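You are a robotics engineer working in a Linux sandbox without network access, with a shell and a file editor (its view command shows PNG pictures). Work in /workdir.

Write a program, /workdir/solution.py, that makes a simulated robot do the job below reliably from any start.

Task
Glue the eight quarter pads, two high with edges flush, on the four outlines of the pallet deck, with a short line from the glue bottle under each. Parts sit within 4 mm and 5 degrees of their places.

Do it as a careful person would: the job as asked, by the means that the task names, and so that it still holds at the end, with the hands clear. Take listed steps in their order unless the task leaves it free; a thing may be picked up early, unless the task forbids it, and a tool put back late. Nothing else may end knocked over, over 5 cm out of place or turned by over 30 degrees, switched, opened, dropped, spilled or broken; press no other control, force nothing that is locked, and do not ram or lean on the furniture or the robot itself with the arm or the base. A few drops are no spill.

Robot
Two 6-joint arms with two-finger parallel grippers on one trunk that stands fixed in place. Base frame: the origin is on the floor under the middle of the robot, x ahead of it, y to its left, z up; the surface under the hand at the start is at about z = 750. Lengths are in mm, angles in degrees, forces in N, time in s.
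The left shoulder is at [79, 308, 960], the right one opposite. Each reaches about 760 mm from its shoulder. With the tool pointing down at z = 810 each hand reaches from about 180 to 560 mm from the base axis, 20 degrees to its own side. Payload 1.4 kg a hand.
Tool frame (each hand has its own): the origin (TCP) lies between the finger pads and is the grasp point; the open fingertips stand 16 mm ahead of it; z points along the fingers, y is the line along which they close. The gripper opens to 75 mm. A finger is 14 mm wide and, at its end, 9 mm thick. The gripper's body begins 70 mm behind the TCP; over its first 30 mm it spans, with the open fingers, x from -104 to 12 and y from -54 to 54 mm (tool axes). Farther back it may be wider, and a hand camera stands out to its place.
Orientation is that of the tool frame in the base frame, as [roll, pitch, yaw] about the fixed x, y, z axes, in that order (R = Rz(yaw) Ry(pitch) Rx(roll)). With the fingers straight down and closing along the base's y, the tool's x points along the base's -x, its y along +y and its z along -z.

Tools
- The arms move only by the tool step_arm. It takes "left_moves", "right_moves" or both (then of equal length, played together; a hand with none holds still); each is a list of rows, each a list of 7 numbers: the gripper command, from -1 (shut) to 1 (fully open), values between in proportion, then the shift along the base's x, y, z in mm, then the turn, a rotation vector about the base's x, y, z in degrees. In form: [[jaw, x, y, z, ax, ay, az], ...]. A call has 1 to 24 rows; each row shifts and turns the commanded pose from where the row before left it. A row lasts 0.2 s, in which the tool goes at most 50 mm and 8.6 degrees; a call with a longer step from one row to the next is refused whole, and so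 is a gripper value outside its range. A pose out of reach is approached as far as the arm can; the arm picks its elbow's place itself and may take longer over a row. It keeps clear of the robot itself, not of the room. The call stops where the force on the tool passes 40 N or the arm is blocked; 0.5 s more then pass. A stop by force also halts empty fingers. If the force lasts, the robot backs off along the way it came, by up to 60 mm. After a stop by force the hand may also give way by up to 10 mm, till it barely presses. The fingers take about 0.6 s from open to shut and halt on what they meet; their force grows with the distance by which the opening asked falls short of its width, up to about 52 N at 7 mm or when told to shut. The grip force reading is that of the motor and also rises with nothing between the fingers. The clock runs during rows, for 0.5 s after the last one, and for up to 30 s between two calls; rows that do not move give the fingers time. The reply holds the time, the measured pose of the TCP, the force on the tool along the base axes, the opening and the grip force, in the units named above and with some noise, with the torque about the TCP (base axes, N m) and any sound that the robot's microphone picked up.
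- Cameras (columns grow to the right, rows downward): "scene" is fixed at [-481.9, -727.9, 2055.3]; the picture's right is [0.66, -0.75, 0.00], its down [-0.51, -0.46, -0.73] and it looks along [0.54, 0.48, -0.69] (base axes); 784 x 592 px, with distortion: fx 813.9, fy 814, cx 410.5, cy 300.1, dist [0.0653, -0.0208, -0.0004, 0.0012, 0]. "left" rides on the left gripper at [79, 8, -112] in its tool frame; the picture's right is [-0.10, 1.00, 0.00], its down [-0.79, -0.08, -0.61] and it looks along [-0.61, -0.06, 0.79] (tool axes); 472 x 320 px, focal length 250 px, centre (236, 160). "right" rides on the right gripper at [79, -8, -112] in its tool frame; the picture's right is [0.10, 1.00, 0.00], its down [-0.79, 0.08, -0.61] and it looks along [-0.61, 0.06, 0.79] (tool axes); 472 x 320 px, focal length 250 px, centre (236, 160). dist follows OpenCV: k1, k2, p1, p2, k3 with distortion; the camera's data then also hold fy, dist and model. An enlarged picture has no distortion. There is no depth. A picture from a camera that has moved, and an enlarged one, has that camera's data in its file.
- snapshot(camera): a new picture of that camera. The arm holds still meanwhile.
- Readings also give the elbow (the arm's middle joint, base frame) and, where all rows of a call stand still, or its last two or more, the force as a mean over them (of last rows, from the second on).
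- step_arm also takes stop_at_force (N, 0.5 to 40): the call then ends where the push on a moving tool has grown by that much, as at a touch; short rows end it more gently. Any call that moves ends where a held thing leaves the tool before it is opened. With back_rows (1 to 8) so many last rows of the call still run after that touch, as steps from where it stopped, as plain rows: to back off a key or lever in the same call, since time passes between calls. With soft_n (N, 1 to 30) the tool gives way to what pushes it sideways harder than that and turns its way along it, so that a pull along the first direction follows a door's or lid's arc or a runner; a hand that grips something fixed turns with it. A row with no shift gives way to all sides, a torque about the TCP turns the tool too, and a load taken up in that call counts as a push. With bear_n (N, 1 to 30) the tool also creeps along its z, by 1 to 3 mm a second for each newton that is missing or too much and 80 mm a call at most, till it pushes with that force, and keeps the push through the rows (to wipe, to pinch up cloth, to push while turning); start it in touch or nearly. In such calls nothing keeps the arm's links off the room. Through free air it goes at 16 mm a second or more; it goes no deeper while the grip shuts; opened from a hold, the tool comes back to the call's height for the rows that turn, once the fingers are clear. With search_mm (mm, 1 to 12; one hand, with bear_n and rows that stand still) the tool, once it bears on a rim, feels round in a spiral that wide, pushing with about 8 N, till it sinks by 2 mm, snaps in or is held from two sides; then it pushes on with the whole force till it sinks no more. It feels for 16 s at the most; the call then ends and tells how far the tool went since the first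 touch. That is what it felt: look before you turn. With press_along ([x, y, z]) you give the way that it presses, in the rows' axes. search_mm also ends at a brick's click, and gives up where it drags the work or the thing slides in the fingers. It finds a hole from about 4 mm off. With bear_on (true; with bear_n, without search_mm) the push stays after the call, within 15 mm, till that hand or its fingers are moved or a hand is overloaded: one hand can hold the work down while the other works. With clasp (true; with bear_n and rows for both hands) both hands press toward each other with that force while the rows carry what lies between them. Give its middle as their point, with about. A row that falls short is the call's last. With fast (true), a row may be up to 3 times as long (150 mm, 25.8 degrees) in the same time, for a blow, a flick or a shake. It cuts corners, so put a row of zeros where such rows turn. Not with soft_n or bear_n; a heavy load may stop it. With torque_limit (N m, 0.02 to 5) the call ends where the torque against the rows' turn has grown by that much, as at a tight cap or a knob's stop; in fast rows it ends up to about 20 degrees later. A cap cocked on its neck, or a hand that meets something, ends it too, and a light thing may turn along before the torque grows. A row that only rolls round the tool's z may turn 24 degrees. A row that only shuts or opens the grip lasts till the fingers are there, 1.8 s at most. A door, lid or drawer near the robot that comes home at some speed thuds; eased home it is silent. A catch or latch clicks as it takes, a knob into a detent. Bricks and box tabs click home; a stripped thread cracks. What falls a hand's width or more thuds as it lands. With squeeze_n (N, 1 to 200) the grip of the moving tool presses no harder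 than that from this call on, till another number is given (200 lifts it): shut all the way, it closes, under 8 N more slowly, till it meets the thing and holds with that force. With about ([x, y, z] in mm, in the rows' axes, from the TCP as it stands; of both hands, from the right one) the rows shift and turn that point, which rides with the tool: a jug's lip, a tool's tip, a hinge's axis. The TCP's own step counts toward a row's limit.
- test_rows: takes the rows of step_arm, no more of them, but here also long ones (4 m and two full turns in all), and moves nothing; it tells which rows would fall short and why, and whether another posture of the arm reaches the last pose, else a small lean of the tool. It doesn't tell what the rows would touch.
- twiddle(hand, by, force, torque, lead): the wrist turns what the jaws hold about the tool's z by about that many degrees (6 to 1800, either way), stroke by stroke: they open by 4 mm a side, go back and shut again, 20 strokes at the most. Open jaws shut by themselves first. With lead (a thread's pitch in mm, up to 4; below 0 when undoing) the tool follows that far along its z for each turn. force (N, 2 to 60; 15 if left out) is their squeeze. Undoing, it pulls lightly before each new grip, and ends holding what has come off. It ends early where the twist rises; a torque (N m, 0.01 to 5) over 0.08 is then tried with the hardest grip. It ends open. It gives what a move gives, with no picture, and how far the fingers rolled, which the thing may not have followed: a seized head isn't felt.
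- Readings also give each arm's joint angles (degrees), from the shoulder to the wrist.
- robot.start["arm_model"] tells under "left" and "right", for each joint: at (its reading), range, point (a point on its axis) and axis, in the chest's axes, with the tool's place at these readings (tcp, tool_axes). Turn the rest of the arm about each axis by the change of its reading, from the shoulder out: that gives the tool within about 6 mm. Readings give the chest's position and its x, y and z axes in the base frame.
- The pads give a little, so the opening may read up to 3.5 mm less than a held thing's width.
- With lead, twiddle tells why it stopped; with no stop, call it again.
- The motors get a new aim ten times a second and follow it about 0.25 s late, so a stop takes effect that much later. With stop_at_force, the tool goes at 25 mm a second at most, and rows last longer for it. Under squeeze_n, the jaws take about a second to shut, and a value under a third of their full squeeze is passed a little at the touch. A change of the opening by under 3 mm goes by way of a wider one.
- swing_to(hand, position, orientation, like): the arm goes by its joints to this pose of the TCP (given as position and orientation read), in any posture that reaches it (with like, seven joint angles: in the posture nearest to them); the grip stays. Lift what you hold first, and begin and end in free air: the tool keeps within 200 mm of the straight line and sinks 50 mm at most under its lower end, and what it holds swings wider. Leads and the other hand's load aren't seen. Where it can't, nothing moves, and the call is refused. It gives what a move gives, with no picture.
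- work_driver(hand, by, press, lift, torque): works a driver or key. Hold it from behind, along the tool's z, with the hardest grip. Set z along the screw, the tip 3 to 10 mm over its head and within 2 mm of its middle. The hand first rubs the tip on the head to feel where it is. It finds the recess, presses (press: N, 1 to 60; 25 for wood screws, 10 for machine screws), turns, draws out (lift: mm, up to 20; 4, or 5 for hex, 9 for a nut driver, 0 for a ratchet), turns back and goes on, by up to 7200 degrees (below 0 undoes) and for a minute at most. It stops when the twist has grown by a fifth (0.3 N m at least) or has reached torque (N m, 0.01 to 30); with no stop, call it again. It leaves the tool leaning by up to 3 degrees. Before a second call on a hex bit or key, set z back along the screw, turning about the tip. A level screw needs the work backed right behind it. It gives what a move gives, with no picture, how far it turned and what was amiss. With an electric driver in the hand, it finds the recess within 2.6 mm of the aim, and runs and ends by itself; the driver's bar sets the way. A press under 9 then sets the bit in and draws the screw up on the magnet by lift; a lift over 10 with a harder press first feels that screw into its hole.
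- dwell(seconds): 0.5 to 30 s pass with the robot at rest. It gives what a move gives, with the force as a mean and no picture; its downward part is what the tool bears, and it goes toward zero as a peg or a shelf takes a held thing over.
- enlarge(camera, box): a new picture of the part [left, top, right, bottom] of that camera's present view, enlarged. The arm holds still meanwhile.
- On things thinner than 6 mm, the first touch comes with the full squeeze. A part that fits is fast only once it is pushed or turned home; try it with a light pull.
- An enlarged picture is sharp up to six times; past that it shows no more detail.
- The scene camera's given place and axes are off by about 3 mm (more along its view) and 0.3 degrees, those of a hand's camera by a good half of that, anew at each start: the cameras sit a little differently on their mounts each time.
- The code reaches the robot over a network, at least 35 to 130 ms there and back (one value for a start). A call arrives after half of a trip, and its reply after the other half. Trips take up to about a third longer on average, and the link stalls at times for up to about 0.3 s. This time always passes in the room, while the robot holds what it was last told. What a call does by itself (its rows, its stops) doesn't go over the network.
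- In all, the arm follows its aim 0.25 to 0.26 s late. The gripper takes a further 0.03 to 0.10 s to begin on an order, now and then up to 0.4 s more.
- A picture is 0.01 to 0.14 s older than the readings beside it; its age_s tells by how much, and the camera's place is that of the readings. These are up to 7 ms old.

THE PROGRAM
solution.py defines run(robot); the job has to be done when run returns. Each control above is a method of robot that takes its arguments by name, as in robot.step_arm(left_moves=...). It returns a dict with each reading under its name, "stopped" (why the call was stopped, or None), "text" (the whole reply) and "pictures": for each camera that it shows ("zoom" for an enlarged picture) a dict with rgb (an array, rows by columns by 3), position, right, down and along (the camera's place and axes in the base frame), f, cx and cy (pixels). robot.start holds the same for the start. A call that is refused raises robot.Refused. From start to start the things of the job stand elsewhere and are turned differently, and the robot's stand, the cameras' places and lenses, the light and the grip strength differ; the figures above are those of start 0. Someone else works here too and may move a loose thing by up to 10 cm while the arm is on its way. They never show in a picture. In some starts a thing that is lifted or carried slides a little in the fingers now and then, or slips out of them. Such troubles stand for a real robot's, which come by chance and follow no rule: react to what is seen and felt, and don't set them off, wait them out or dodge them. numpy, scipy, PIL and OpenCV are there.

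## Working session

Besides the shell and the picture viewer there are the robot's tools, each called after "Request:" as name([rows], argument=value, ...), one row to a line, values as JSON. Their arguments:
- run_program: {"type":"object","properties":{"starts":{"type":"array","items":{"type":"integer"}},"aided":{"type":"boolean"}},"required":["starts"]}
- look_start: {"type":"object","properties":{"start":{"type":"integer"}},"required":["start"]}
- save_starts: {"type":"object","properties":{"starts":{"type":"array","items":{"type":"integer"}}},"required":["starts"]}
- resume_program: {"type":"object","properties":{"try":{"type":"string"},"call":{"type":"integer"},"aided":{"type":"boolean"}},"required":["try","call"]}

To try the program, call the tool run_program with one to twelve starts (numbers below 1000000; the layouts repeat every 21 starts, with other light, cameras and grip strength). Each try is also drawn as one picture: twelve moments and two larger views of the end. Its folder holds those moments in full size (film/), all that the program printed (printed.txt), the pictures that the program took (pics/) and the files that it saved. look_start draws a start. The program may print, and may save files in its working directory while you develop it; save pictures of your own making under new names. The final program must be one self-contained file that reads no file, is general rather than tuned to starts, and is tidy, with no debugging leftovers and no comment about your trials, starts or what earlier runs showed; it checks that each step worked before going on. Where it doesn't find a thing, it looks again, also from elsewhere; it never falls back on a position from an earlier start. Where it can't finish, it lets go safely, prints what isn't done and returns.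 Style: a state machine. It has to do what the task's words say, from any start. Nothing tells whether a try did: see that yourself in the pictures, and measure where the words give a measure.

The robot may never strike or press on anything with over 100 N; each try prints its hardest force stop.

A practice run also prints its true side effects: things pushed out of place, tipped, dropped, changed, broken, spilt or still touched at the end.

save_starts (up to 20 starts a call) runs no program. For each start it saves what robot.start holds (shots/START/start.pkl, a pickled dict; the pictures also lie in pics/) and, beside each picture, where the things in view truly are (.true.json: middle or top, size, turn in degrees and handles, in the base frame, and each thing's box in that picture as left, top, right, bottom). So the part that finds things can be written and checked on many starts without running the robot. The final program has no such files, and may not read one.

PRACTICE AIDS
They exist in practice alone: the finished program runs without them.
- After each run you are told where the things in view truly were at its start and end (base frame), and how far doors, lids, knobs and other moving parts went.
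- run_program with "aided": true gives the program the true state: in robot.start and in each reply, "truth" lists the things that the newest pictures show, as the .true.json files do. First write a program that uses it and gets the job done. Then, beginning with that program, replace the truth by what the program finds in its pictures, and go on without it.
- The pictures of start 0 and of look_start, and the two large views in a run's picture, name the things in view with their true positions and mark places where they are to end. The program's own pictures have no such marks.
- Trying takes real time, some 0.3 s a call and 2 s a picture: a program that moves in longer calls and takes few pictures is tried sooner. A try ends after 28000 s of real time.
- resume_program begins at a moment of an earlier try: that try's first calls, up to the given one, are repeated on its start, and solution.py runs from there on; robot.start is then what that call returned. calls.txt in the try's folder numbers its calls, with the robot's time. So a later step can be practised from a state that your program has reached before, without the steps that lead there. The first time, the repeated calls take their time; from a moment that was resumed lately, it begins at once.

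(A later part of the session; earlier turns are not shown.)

```bash
cd /workdir; ls; ls dev src; wc -l src/*; cat src/10_base* src/30_arm*
```

```text
dev
pics
runs
shots
solution.py
src
start0
tmp
dev:
__pycache__
an1.pkl
an1.py
an2.py
an3.py
an4.py
an5.py
b_collect.py
b_test.py
b_test2.py
build.sh
cal.pkl
e1.py
e2.py
e_bond.py
e_bond2.py
ed.py
f1.py
f2.py
f3.py
f4.py
f5.py
g1.py
g2.py
g3.py
g4.py
g_collect.py
g_show.py
g_test.py
job.py
l_collect.py
l_test.py
l_test2.py
l_test3.py
l_test4.py
layouts.py
lib0.py
lint.py
logwrap.py
m1.py
m10.py
m11.py
m2.py
m3.py
m4.py
m5.py
m6.py
m7.py
m8.py
m9.py
m_collect.py
m_lib.py
reach.py
rect.py
resume.py
s_test.py
t1.py
t10.py
t11.py
t12.py
t13.py
t14.py
t15.py
t16.py
t17.py
t18.py
t19.py
t2.py
t20.py
t21.py
t22.py
t23.py
t24.py
t25.py
t26.py
t27.py
t3.py
t4.py
t5.py
t6.py
t7.py
t8.py
t9.py
t_cal.py
t_deck0.py
t_det.py
t_det2.py
t_plan.py
t_sight.py
util.py
vis0.py
x_body.py
x_collect.py
x_exp1.py
x_far.py
x_look.py
x_plate.py
x_probe.py
x_run.py
x_steps.py

src:
10_base.py
20_vision.py
30_arm.py
40_plan.py
50_job.py
   249 src/10_base.py
   405 src/20_vision.py
   330 src/30_arm.py
   520 src/40_plan.py
   525 src/50_job.py
  2029 total
"""Glue eight quarter pads, two high and flush, on the four outlines of the pallet deck.

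The job is a state machine (class Job, at the end). Lengths are in mm and angles in degrees.
Poses are 4 x 4 matrices in the base frame; most helpers also take stacks of them.
"""
import re
from collections import namedtuple
from dataclasses import dataclass
from itertools import product

import cv2
import numpy as np
from numpy.linalg import inv, norm
from scipy.optimize import least_squares, linear_sum_assignment
from scipy.spatial.transform import Rotation

# ------------------------------------------------------------------------------------ the things

TABLE = 750.0
PAD = np.array([50.0, 26.5, 15.0])          # half sizes; a pad's frame lies in its middle
LINER = 1.2                                 # the thickness of its top and bottom sheets
DECK = np.array([150.0, 100.0, 7.5])        # half sizes; the deck's frame lies on its top
DECK_TOP = 773.0
PROPPED = 4.4                               # the deck's slope with its far part on the jig's stops
OUTLINES = [(x, y) for y in (61.5, -61.5) for x in (-88.0, 88.0)]
OUTLINE = (51.5, 28.0)                      # half sizes, to the middle of the printed line
BOTTLE_RADIUS = 21.0                        # the bottle's frame lies at its tip, which points down
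BOTTLE_LENGTH = 142.0
LABEL = (78.0, 128.0)                       # the black band, measured from the tip
HOLDER_FLOOR, HOLDER_RIM = 768.0, 821.0
BENCH = ((-425.0, 470.0), (-150.0, 380.0))  # the free work top round the deck, in the deck's frame


class Trouble(Exception):
    """A step didn't work as it should."""


# -------------------------------------------------------------------------------------- geometry

X, Y, Z = 0, 1, 2


def shift(x=0.0, y=0.0, z=0.0):
    offset = np.stack(np.broadcast_arrays(x, y, z), -1)
    pose = np.tile(np.eye(4), offset.shape[:-1] + (1, 1))
    pose[..., :3, 3] = offset
    return pose


def turn(axis, degrees):
    angle = np.radians(degrees)
    pose = np.tile(np.eye(4), np.shape(angle) + (1, 1))
    i, j = (axis + 1) % 3, (axis + 2) % 3
    pose[..., i, i] = pose[..., j, j] = np.cos(angle)
    pose[..., j, i], pose[..., i, j] = np.sin(angle), -np.sin(angle)
    return pose


def twist(step):
    """The pose for a shift and a rotation vector (six numbers)."""
    step = np.asarray(step, float)
    pose = shift(*step[..., :3].T)
    pose[..., :3, :3] = Rotation.from_rotvec(step[..., 3:], degrees=True).as_matrix()
    return pose


def untwist(pose):
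    rotation = Rotation.from_matrix(pose[..., :3, :3]).as_rotvec(degrees=True)
    return np.concatenate([pose[..., :3, 3], rotation], -1)


def step_between(a, b):
    """The shift and the turn, along the base axes, that lead from one pose to another."""
    step = untwist(b @ inv(a))
    step[..., :3] = b[..., :3, 3] - a[..., :3, 3]
    return step


def apply(pose, points):
    return np.asarray(points) @ np.swapaxes(pose[..., :3, :3], -1, -2) + pose[..., None, :3, 3]


def flat(x, y, z, yaw=0.0):
    return shift(x, y, z) @ turn(Z, yaw)


def heading(vector):
    return np.degrees(np.arctan2(vector[..., 1], vector[..., 0]))


def levelled(pose, z):
    return flat(pose[0, 3], pose[1, 3], z, heading(pose[:3, 0]))


def apart(a, b):
    """The distance between two poses as seen from above."""
    return norm(a[..., :2, 3] - b[..., :2, 3], axis=-1)


def likeness(poses, others):
    """For each pose: 1 for each of the others that it equals, and less for one that it is near to."""
    return sum(np.exp(-norm((poses - other)[..., :3, :] * [90, 90, 90, 1], axis=(-2, -1)) / 35) for other in others)


def raised(pose, by):
    return shift(z=by) @ pose


def combinations(*values):
    return np.array(list(product(*values)), float).T


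def pointing(tilt):
    """Fingers down and leaning towards +x by tilt, with the camera on the -x side."""
    return turn(Y, 180.0 - np.asarray(tilt))


# An upright solid in its own frame: a box of half sizes `half`, its sides rounded out by `radius`.
Solid = namedtuple("Solid", "pose half radius", defaults=(0.0,))


def block(frame, xs, ys, zs):
    low, high = np.array([xs, ys, zs], float).T
    return Solid(frame @ shift(*(low + high) / 2), (high - low) / 2)


def column(place, radius, bottom, top):
    middle = shift(place[0, 3], place[1, 3], (bottom + top) / 2)
    return Solid(middle, np.array([0.0, 0.0, (top - bottom) / 2]), radius)


def distance(points, solids):
    """The signed distance from each point to the nearest of the solids."""
    def outside(a, b):
        return np.hypot(np.maximum(a, 0), np.maximum(b, 0)) + np.minimum(np.maximum(a, b), 0)

    nearest = np.full(points.shape[:-1], np.inf)
    for pose, half, radius in solids:
        d = np.abs((points - pose[:3, 3]) @ pose[:3, :3]) - half
        nearest = np.minimum(nearest, outside(outside(d[..., 0], d[..., 1]) - radius, d[..., 2]))
    return nearest


def rim(half, spacing, gap=0.0):
    """Points along the sides of a rectangle at z = 0, and their outward normals."""
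    points, normals = [], []
    for axis, sign in product((X, Y), (-1, 1)):
        length = half[1 - axis] - gap
        for along in np.linspace(-length, length, int(2 * length / spacing) + 1):
            normals.append(sign * np.eye(3)[axis])
            points.append(normals[-1] * half[axis] + np.eye(3)[1 - axis] * along)
    return np.array(points), np.array(normals)


# ------------------------------------------------------------------------------------ kinematics

UPPER_ARM, FOREARM, FOREARM_BEND = 264.0, np.hypot(245, 60), np.degrees(np.arctan2(60, 245))
WRIST_TO_TCP = shift(44.0, 0.0, 166.3)
LONGEST_SPAN = 513.5        # from shoulder to forearm's end; the elbow is never quite straight
JOINT_RANGE = np.array([[-148, -88, FOREARM_BEND + 12, -86, 3, -117], [173, 118, 173, 86, 177, 117]])
JOINT_STIFFNESS = np.array([80, 80, 80, 10, 10, 10.0])      # N m per radian
JOINT_FRICTION = np.array([0.24, 0.72, 0.52, 0.46, 0.28, 0.38])   # as a lag in degrees
FINGERTIP = 16.0
SHELF = block(np.eye(4), (-78, 161), (-431, 431), (802, 864))    # the robot's own shoulder plate


def finger(sign, opening):
    """The corners of one finger's cross-sections, in the tool frame."""
    sections = ((FINGERTIP, -7, 7, 9), (0, -12, 7, 9), (-22, -32, 9, 13), (-46, -56, 11, 20), (-70, -80, 12, 27))
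    return np.array([(x, sign * (opening / 2 + y), z)
                     for z, back, front, thick in sections for x in (back, front) for y in (0, thick)])


class Chain:
    """The kinematics of one arm (side 1: left, -1: right), whose stand may be a little off."""

    def __init__(self, side, stand_error=np.zeros(6)):
        self.side = side
        self.stand = shift(60.0, 300.0 * side, 960.0) @ twist(stand_error)

    def links(self, q):
        """The frames of shoulder, elbow, forearm's end, wrist and tool."""
        q = np.moveaxis(np.asarray(q), -1, 0)
        shoulder = self.stand @ turn(Z, -self.side * q[0]) @ shift(20.0)
        elbow = shoulder @ turn(Y, q[1]) @ shift(z=UPPER_ARM)
        forearm = elbow @ turn(Y, q[2] - 90) @ shift(245.0, 0.0, 60.0)
        wrist = forearm @ turn(Y, q[3] - 90) @ shift(z=-74.0)
        hand = wrist @ turn(X, self.side * (q[4] - 90)) @ turn(Z, self.side * q[5]) @ turn(Y, 180.0)
        return shoulder, elbow, forearm, wrist, hand @ WRIST_TO_TCP

    def forward(self, q):
        return self.links(q)[-1]

    def inverse(self, pose):
        """The joint angles for a tool pose; out of reach, the arm is stretched towards it."""
        def corner(a, b, opposite):
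            return np.degrees(np.arccos(np.clip((a * a + b * b - opposite ** 2) / (2 * a * b), -1, 1)))

        hand = inv(self.stand) @ pose @ inv(WRIST_TO_TCP)
        wrist = hand[..., :3, 3]
        swing = heading(wrist)
        r = turn(Z, -swing) @ hand @ turn(Y, 180.0)
        pitch = np.arctan2(r[..., 0, 2], r[..., 2, 2])
        lean = -np.degrees(np.arcsin(np.clip(r[..., 1, 2], -1, 1)))
        spin = np.degrees(np.arctan2(r[..., 1, 0], r[..., 1, 1]))
        out = norm(wrist[..., :2], axis=-1) - 20 + 74 * np.sin(pitch)
        up = wrist[..., 2] + 74 * np.cos(pitch)
        span = np.minimum(np.hypot(out, up), LONGEST_SPAN)
        shoulder = np.degrees(np.arctan2(out, up)) - corner(UPPER_ARM, span, FOREARM)
        elbow = 180 - corner(UPPER_ARM, FOREARM, span) + FOREARM_BEND
        nod = np.degrees(pitch) - shoulder - elbow + 180
        return np.stack([-self.side * swing, shoulder, elbow, nod, 90 + self.side * lean, self.side * spin], -1)

    def weight_moments(self, q):
        """How hard the arm's own weight bears on each joint, in rough units."""
        frames = self.links(q)
        r = [(frame[..., :3, 3] * frames[0][..., :3, 0]).sum(-1) / 100 for frame in frames]
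        masses = [((r[0] + r[1]) / 2, 1.4), ((r[1] + r[2]) / 2, 1.0), (r[3], 0.8), ((r[3] + r[4]) / 2, 0.7)]
        moments = [sum((at - r[j]) * mass for at, mass in masses[j:]) for j in range(3)]
        sideways = 0.6 * self.side * (frames[4][..., :3, 2] * frames[0][..., :3, 1]).sum(-1)
        return np.stack([0 * sideways, *moments, sideways, 0 * sideways], -1)

    def give(self, q, force, point):
        """How far the joints give way when the hand exerts a force at a point of the tool frame."""
        places = apply(self.forward(q[:, None] + np.vstack([np.zeros(6), 0.01 * np.eye(6)])), [point])[:, :, 0]
        levers = (places[:, 1:] - places[:, :1]) / np.radians(0.01) / 1000
        return np.degrees(levers @ np.asarray(force, float) / JOINT_STIFFNESS)

    def guard_gap(self, q, opening):
        """How far the fingers are from where the robot, which goes by its motors, shuns its own shelf."""
        sections = np.reshape([finger(sign, opening) for sign in (-1, 1)], (2, 5, 4, 3))
        points = np.linspace(sections[:, :-1], sections[:, 1:], 3).reshape(-1, 3)
        points[:, X] *= np.where(points[:, X] < 0, 1.2, 0.6)
        return distance(apply(self.forward(q), points), [SHELF]).min(-1) - 7.5

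    def clearance(self, q, opening, solids, load=None):
        """The gap between the solids and balls that cover the arm, its hand and what that holds."""
        shoulder, elbow, forearm, wrist, tool = self.links(q)
        hand = [(*point, 1.5) for sign in (-1, 1) for point in finger(sign, opening)]
        hand += [(x, y, -87, 21) for x in (-88, -60, -32, -4) for y in (-45, -15, 15, 45)]
        hand += [(-44, 0, -128, 42), (-44, 0, -166, 42), (40, 0, -115, 16), (84, 0, -119, 29)]
        hand = np.array(hand, float) if load is None else np.vstack([hand, load])
        centres = np.concatenate([apply(tool, hand[:, :3]), apply(wrist, [(55, 0, 0)]), apply(elbow, [(0, 0, 0)]),
                                  apply(forearm, [(0, 0, 0), (-70, 0, 0), (-140, 0, 0)])], -2)
        upper_arm = np.linspace(raised(shoulder, -90.0)[..., :3, 3], elbow[..., :3, 3], 8, axis=-2)
        camera = apply(tool, [(84, 0, -119)])
        camera_gap = np.minimum(norm(upper_arm - camera, axis=-1).min(-1) - 104, camera[..., 0, Z] - 26 - TABLE)
        return np.minimum((distance(centres, solids) - np.r_[hand[:, 3], 44, 50, 45, 40, 40]).min(-1), camera_gap)


# ------------------------------------------------------------------------------------------ arms

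OPEN = 75.0
SHOULDER = np.eye(6)[1]
ROW_GRAIN = np.repeat([0.1, 0.01], 3)      # the robot rounds the numbers of a row to these
# A thing to hold: balls that cover it and its weight's middle (in its own frame), and how to grip it.
Load = namedtuple("Load", "balls weight middle width squeeze")
LOADS = {
    "pad": Load(np.array([(x, y, 0, 15) for x in (-38, -13, 13, 38) for y in (-14, 14)]), 0.2, (0, 0, 0), 53.0, 30.0),
    "bottle": Load(np.array([(0, 0, 9, 9), (0, 0, 24, 16), *[(0, 0, z, 23) for z in range(45, 126, 20)]]),
                   1.7, (0, 0, 80), 42.0, 200.0),
    "deck": Load(np.zeros((0, 4)), 2.2, (0, 0, 0), 53.0, 45.0),
}
Sighting = namedtuple("Sighting", "arm reading rising deck doubt")   # the deck in the camera's frame


class Arm:
    """One arm. The poses given to it and by it are true ones, as far as it is calibrated."""

    # Its errors: the joints' zeros, their sag and their play, the camera's mount, the arm's stand.
    USUAL = np.r_[[0] * 6, 0, 0.04, 0, 0.1, 0.2, 0, 0.12, [0.05] * 5, [0] * 12]
    DOUBT = np.r_[1.0, 1.0, 1.0, 2.5, 1.5, 2.5, 0.01, 0.04, 0.04, 0.3, 0.3, 0.01, [0.05] * 6,
                  [2.0] * 3, [0.2] * 3, 4.0, 4.0, 2.0, 0.6, 0.6, 0.01]

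    def __init__(self, robot, hand):
        self.robot, self.hand = robot, hand
        self.side = 1 if hand == "left" else -1
        self.motors = self.chain = Chain(self.side)
        self.errors = self.USUAL.copy()
        self.reply = robot.start
        self.aim = self.read_pose()
        self.mount = inv(self.aim) @ camera_pose(robot.start["pictures"][hand])
        self.adrift = False                  # whether the robot has changed that aim by itself
        self.lead = np.zeros(6)              # what the joints' aims need beyond their friction
        self.rising = np.zeros(6, int)       # the way each joint went last
        self.slack = np.zeros(6)             # how much of its friction each joint's aim has taken up
        self.jaw = OPEN
        self.holding = None                  # a key of LOADS
        self.in_hand = None                  # its pose in the tool frame
        self.taken_from = None               # its pose before it was lifted
        self.mishaps = []                    # the poses at which something went wrong
        self.rest = self.motors.stand @ turn(Z, 60.0 * self.side) @ shift(250.0, 0.0, 60.0) @ pointing(20.0)

    # -- readings

    def read_pose(self):
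        pose = shift(*self.reply[f"{self.hand}_position"])
        pose[:3, :3] = Rotation.from_euler("xyz", self.reply[f"{self.hand}_orientation"], degrees=True).as_matrix()
        return pose

    def deviation(self, reading, rising, errors):
        """What to add to the motors' readings to get the true joint angles."""
        return errors[:6] + errors[6:12] * self.motors.weight_moments(reading) - errors[12:18] * (2 * rising - 1)

    def tool_and_camera(self, reading, rising, errors):
        tool = Chain(self.side, errors[24:]).forward(reading + self.deviation(reading, rising, errors))
        return tool, tool @ self.mount @ twist(errors[18:24])

    @property
    def q(self):
        reading = self.motors.inverse(self.read_pose())
        return reading + self.deviation(reading, self.rising, self.errors)

    @property
    def pose(self):
        return self.chain.forward(self.q)

    @property
    def limits(self):
        return JOINT_RANGE + self.errors[:6]

    @property
    def opening(self):
        return self.reply[f"{self.hand}_gripper_width"]

    def look(self):
        picture = self.robot.snapshot(camera=self.hand)["pictures"][self.hand]
        reading = self.motors.inverse(self.read_pose())
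        tool, camera = self.tool_and_camera(reading, self.rising, self.errors)
        body = shape_of(block(np.eye(4), (-104, 12), (-54, 54), (-100, -70)))
        fingers = [apply(tool, finger(sign, self.opening)) for sign in (-1, 1)]
        view = View(picture, camera, [apply(tool, body), shape_of(SHELF)], fingers)
        view.reading, view.tool = reading, tool
        return view

    def effort(self, poses, opening, solids):
        """A cost for each pose that grows near the joints' limits and the solids; inf where it can't be."""
        q = self.chain.inverse(poses)
        margin = np.minimum(q - self.limits[0], self.limits[1] - q).min(-1)
        cost = np.full(margin.shape, np.inf)
        within = margin > 3
        if within.any():
            q = q[within]
            room = self.chain.clearance(q, opening, solids)
            near = (poses[within][:, X, 3] < 320) & (room > 0)
            room[near] = np.minimum(room[near], self.motors.guard_gap(q[near] - self.errors[:6], min(opening, 56)))
            strain = 30 * np.exp(-margin[within] / 7) + 40 * np.exp((JOINT_RANGE[0, 2] - q[:, 2]) / 12)
            cost[within] = np.where(room > 0, 25 * np.exp(-np.abs(room) / 5) + strain, np.inf)
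        return cost + 30 * likeness(poses, self.mishaps)

    # -- motion

    def send(self, steps, **options):
        """Play the steps; long ones are split into rows."""
        parts = np.maximum(norm(steps[:, :3], axis=1) / 49, norm(steps[:, 3:], axis=1) / 8.4).astype(int) + 1
        gone = np.round(np.cumsum(np.repeat(steps / parts[:, None], parts, 0), 0) / ROW_GRAIN)
        rows = [[2 * self.jaw / OPEN - 1, *row] for row in (np.diff(gone, axis=0, prepend=0) * ROW_GRAIN).tolist()]
        while rows:
            try:
                self.reply = self.robot.step_arm(**{f"{self.hand}_moves": rows[:24]}, **options)
            except self.robot.Refused as refusal:
                raise Trouble(f"a move was refused: {refusal}") from None
            if self.reply["stopped"]:
                self.aim, self.adrift = self.read_pose(), True
                raise Trouble(f"the {self.hand} arm was stopped: {self.reply['stopped']}")
            short = re.search(r"out of reach.*?row (\d+).*?short by ([\d.]+) mm and ([\d.]+)", self.reply["text"])
            played = int(short[1]) if short else 24      # a row that falls short is a call's last
            for row in rows[:played]:
                self.move_aim(row[1:])
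            if short:
                self.take_back(float(short[2]), float(short[3]))
            rows = rows[played:]

    def move_aim(self, step):
        turned = twist([0, 0, 0, *step[3:]]) @ self.aim
        turned[:3, 3] = self.aim[:3, 3] + step[:3]
        self.aim = turned

    def take_back(self, millimetres, degrees):
        """Where a row falls short by so much, the robot puts its aim back to what it can reach."""
        reached = self.motors.forward(self.motors.inverse(self.read_pose()) + self.slack + self.lead)
        step = step_between(self.aim, reached).reshape(2, 3)
        self.move_aim((step * np.minimum(1, np.c_[[millimetres, degrees]] / (norm(step, axis=1, keepdims=True) + 1e-9))).ravel())
        if millimetres > 12 or degrees > 8:
            raise Trouble(f"a pose is out of the {self.hand} arm's reach")

    def aim_at(self, angles):
        """Take the motors' aims through these joint angles, and give the arm time to get there."""
        poses = np.concatenate([self.aim[None], self.motors.forward(np.clip(angles, *JOINT_RANGE))])
        self.send(np.vstack([step_between(poses[:-1], poses[1:]), np.zeros((1, 6))]))

    def paced(self, path, speed):
        """Joint angles along a path, one set for each row: `speed` mm a row, eased at both ends."""
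        poses = self.chain.forward(path)
        steps = step_between(poses[:-1], poses[1:])
        turns = np.maximum(norm(steps[:, 3:], axis=1), np.abs(np.diff(path, axis=0)).max(1))
        cost = np.maximum(norm(steps[:, :3], axis=1) / speed, turns / min(7.5, speed / 4))
        gone = np.r_[0, np.cumsum(cost + 1e-9)]
        rows = np.arange(int(gone[-1]) + (3 if gone[-1] > 1 else 2))
        shares = np.cumsum(np.minimum(1, np.minimum((rows + 1) / 1.8, (len(rows) - rows) / 2.8)))
        return np.stack([np.interp(shares / shares[-1] * gone[-1], gone, joint) for joint in path.T], -1)

    def follow(self, path, speed, push=None, at=(0, 0, 0)):
        """Go along a path of joint angles, with the aims led ahead by what friction and load take.
        `push` is the force to exert at the point `at` of the tool frame, where the move touches."""
        rows, last = self.paced(path, speed), self.q
        rising = []
        for q in rows:
            moves = np.abs(q - last) > 0.03
            self.rising = np.where(moves, q > last, self.rising)
            last = np.where(moves, q, last)
            rising.append(self.rising)
        rising = np.array(rising)
        aims = rows - self.deviation(rows - self.errors[:6], rising, self.errors) + (2 * rising - 1) * JOINT_FRICTION
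        if self.holding:
            load = LOADS[self.holding]
            aims += self.chain.give(rows, (0, 0, load.weight), apply(self.in_hand, [load.middle])[0])
        if push is not None:
            aims += self.chain.give(rows, push, at)
        self.slack = (2 * self.rising - 1) * JOINT_FRICTION
        self.aim_at(aims + self.lead)
        if push is None and self.adrift:
            self.aim, self.adrift = self.motors.forward(aims[-1] + self.lead + self.q - rows[-1]), False
        elif push is None:
            self.lead = np.clip(self.lead + 0.7 * np.clip(rows[-1] - self.q, -0.8, 0.8), -1.6, 1.6)

    def line(self, *goals, speed=20.0, **contact):
        """Move the tool straight to one pose after the other."""
        shares = np.linspace(0, 1, 16)[:, None]
        poses = [a @ twist(shares * untwist(inv(a) @ b)) for a, b in zip((self.pose, *goals), goals)]
        self.follow(np.clip(self.chain.inverse(np.concatenate(poses)), *self.limits), speed, **contact)

    def settle(self, goal, within):
        """Make up for what the last move fell short of its goal."""
        for _ in range(3):
            if norm(step_between(self.pose, goal)[:3]) > within:
                self.line(goal, speed=8.0)

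    def descend(self, goal):
        """Bring the open fingers straight down round something."""
        self.line(raised(goal, 32.0))
        self.settle(raised(goal, 32.0), 2.0)
        self.line(goal, speed=10.0)
        if self.pose[Z, 3] > goal[Z, 3] + 8:
            raise Trouble("the fingers don't get down")
        self.settle(goal, 3.0)

    def dip(self, height):
        """The turn of the shoulder that lowers the tool by so much."""
        return np.degrees(height / (apart(self.pose, self.chain.stand) - 20))

    def above(self, goal, height):
        """The pose from which the shoulder alone lowers the tool to the goal."""
        return self.chain.forward(self.chain.inverse(goal) - self.dip(height) * SHOULDER)

    def nudge(self, turns, share, steps=1):
        """Turn joints a little, taking up that share of their friction. A joint that is to stand
        still has its aim put in the middle of its friction, so that it doesn't creep."""
        slack = np.where(turns * self.slack > 0, self.slack, share * np.sign(turns) * JOINT_FRICTION)
        start = self.motors.inverse(self.aim) + slack - self.slack
        self.rising, self.slack = np.where(turns, turns > 0, self.rising), slack
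        self.aim_at(start + np.linspace(1 / steps, 1, steps)[:, None] * turns)

    def trims(self, goal):
        """The turns of the shoulder and of the wrist that lead to a goal close by, and the wrist's share of the way."""
        joints, needs = np.eye(6)[[1, 3, 4, 5]], [X, Y, Z, 5]
        effects = step_between(self.pose[None], self.chain.forward(self.q + 0.01 * joints))[:, needs] / 0.01
        turns = np.linalg.solve(effects.T, step_between(self.pose, goal)[needs])
        return turns[0], turns[1:] @ joints[1:], norm(turns[1:] @ effects[1:])

    def line_up(self, goal, height, within):
        """Stop so high above a goal close by, where the shoulder alone would lower the tool to it."""
        for attempt in range(8):
            drop, wrist, miss = self.trims(goal)
            drop -= self.dip(height)
            drop *= abs(drop) > self.dip(0.4 * height)
            if miss < within + 0.08 * attempt and not drop and not self.slack[[0, 2]].any():
                break
            wrist *= np.abs(wrist) > [0, 0, 0, 0.08, 0.12, 0.45]
            self.nudge(0.75 * wrist + 0.8 * drop * SHOULDER, 0.7)

    def touch_down(self, goal):
        """Lower the tool by the shoulder alone, till it is at the goal or gets no lower."""
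        for _ in range(3):
            drop = self.trims(goal)[0]
            self.nudge((max(drop, 0.0) + self.dip(1.5)) * SHOULDER, 1.0, 2)
            if not self.dip(0.7) < self.trims(goal)[0] < drop - self.dip(0.4) and self.trims(goal)[0] < self.dip(2.5):
                break

    def lift_off(self, height):
        """Raise the tool so far from where it is, by the shoulder alone, however hard it bears down."""
        bearing = (self.motors.inverse(self.aim) - self.motors.inverse(self.read_pose()) - self.slack - self.lead)[1]
        self.nudge(-(self.dip(height) + max(bearing, 0.0)) * SHOULDER, 1.0)

    def press(self, force):
        """Bear straight down on what the tool touches."""
        self.aim_at(self.motors.inverse(self.aim) + self.chain.give(self.q[None], (0, 0, -force), (0, 0, 0)))

    def travel(self, goal, solids, speed=45.0):
        """Go to a pose by the lowest way that clears the solids."""
        start, end = self.q, np.clip(self.chain.inverse(goal), *self.limits)
        u = np.linspace(0, 1, 61)
        across = self.chain.forward(start + np.clip((u[:, None] - 0.12) / 0.76, 0, 1) * (end - start))
        arch = np.clip(np.minimum(u, 1 - u) / 0.22, 0, 1)
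        least_lack, way, balls = np.inf, None, None
        if self.holding:
            balls = LOADS[self.holding].balls
            balls = np.c_[apply(self.in_hand, balls[:, :3]), balls[:, 3]]
        for height in (0, 25, 50, 80, 120, 170, 230):
            path = np.clip(self.chain.inverse(raised(across, height * arch)), *self.limits)
            room = self.chain.clearance(path, max(self.jaw, self.opening), solids, balls)
            lack = (np.minimum(14, np.minimum(room[0] + 80 * u, room[-1] + 80 * (1 - u)) - 1) - room).max()
            if lack < least_lack - 1:
                least_lack, way = lack, path
            if lack <= 0:
                break
        if least_lack > 12:
            raise Trouble(f"no free way for the {self.hand} arm")
        self.follow(way, speed)
        if np.abs(self.q - way[-1]).max() > 2.5:
            self.line(goal)

    def grip(self, opening, squeeze=25.0):
        self.jaw = opening
        self.send(np.zeros((2, 6)), squeeze_n=squeeze)

    def take_hold(self, thing, pose, slack=2.5):
        """Shut the fingers on a thing, which is at that pose."""
        self.grip(0.0, LOADS[thing].squeeze)
        if not -5 < self.opening - LOADS[thing].width < slack:
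            raise Trouble(f"the fingers shut to {self.opening:.0f} mm, not on the {thing}")
        self.holding, self.in_hand, self.taken_from = thing, inv(self.pose) @ pose, pose

    def look_at_hold(self):
        view = self.look()
        if self.opening < 35:
            raise Trouble(f"the {self.holding} has left the fingers")
        return view

    def tool_for(self, pose):
        """The tool's pose that puts the held thing at that pose."""
        return pose @ inv(self.in_hand)

    def let_go(self, opening):
        self.holding = self.in_hand = None
        self.grip(opening)
        if self.opening < opening - 6:
            raise Trouble("the fingers don't open")

    def wait(self, seconds):
        self.reply = self.robot.dwell(seconds=float(np.clip(seconds, 0.5, 30)))


def calibrate(arms, sightings, deck):
    """Fit the arms' errors and the deck's pose to sightings of the deck; returns that pose."""
    arms = [arm for arm in arms if any(sighting.arm is arm for sighting in sightings)]
    floor = np.diag([0.5, 0.5, 0.4, 0.08, 0.08, 0.08]) ** 2

    def unpack(x):
        return deck @ flat(x[0], x[1], 0.0, x[2]), x[3:].reshape(len(arms), -1)

    def residuals(x):
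        pose, scores = unpack(x)
        parts = [x[3:]]
        for arm, score in zip(arms, scores):
            readings, rising, seen, doubt = map(np.array, zip(*[s[1:] for s in sightings if s.arm is arm]))
            _, cameras = arm.tool_and_camera(readings, rising, Arm.USUAL + score * Arm.DOUBT)
            error = untwist(inv(cameras @ seen) @ pose)
            error = np.linalg.solve(np.linalg.cholesky(doubt + floor), error[..., None]).ravel()
            parts.append(error / (1 + (error / 6) ** 2) ** 0.25)
        return np.concatenate(parts)

    start = np.r_[0, 0, 0, np.ravel([(arm.errors - Arm.USUAL) / Arm.DOUBT for arm in arms])]
    deck, scores = unpack(least_squares(residuals, start, ftol=1e-4).x)
    for arm, score in zip(arms, scores):
        arm.errors = Arm.USUAL + score * Arm.DOUBT
        arm.chain = Chain(arm.side, arm.errors[24:])
    return deck
```

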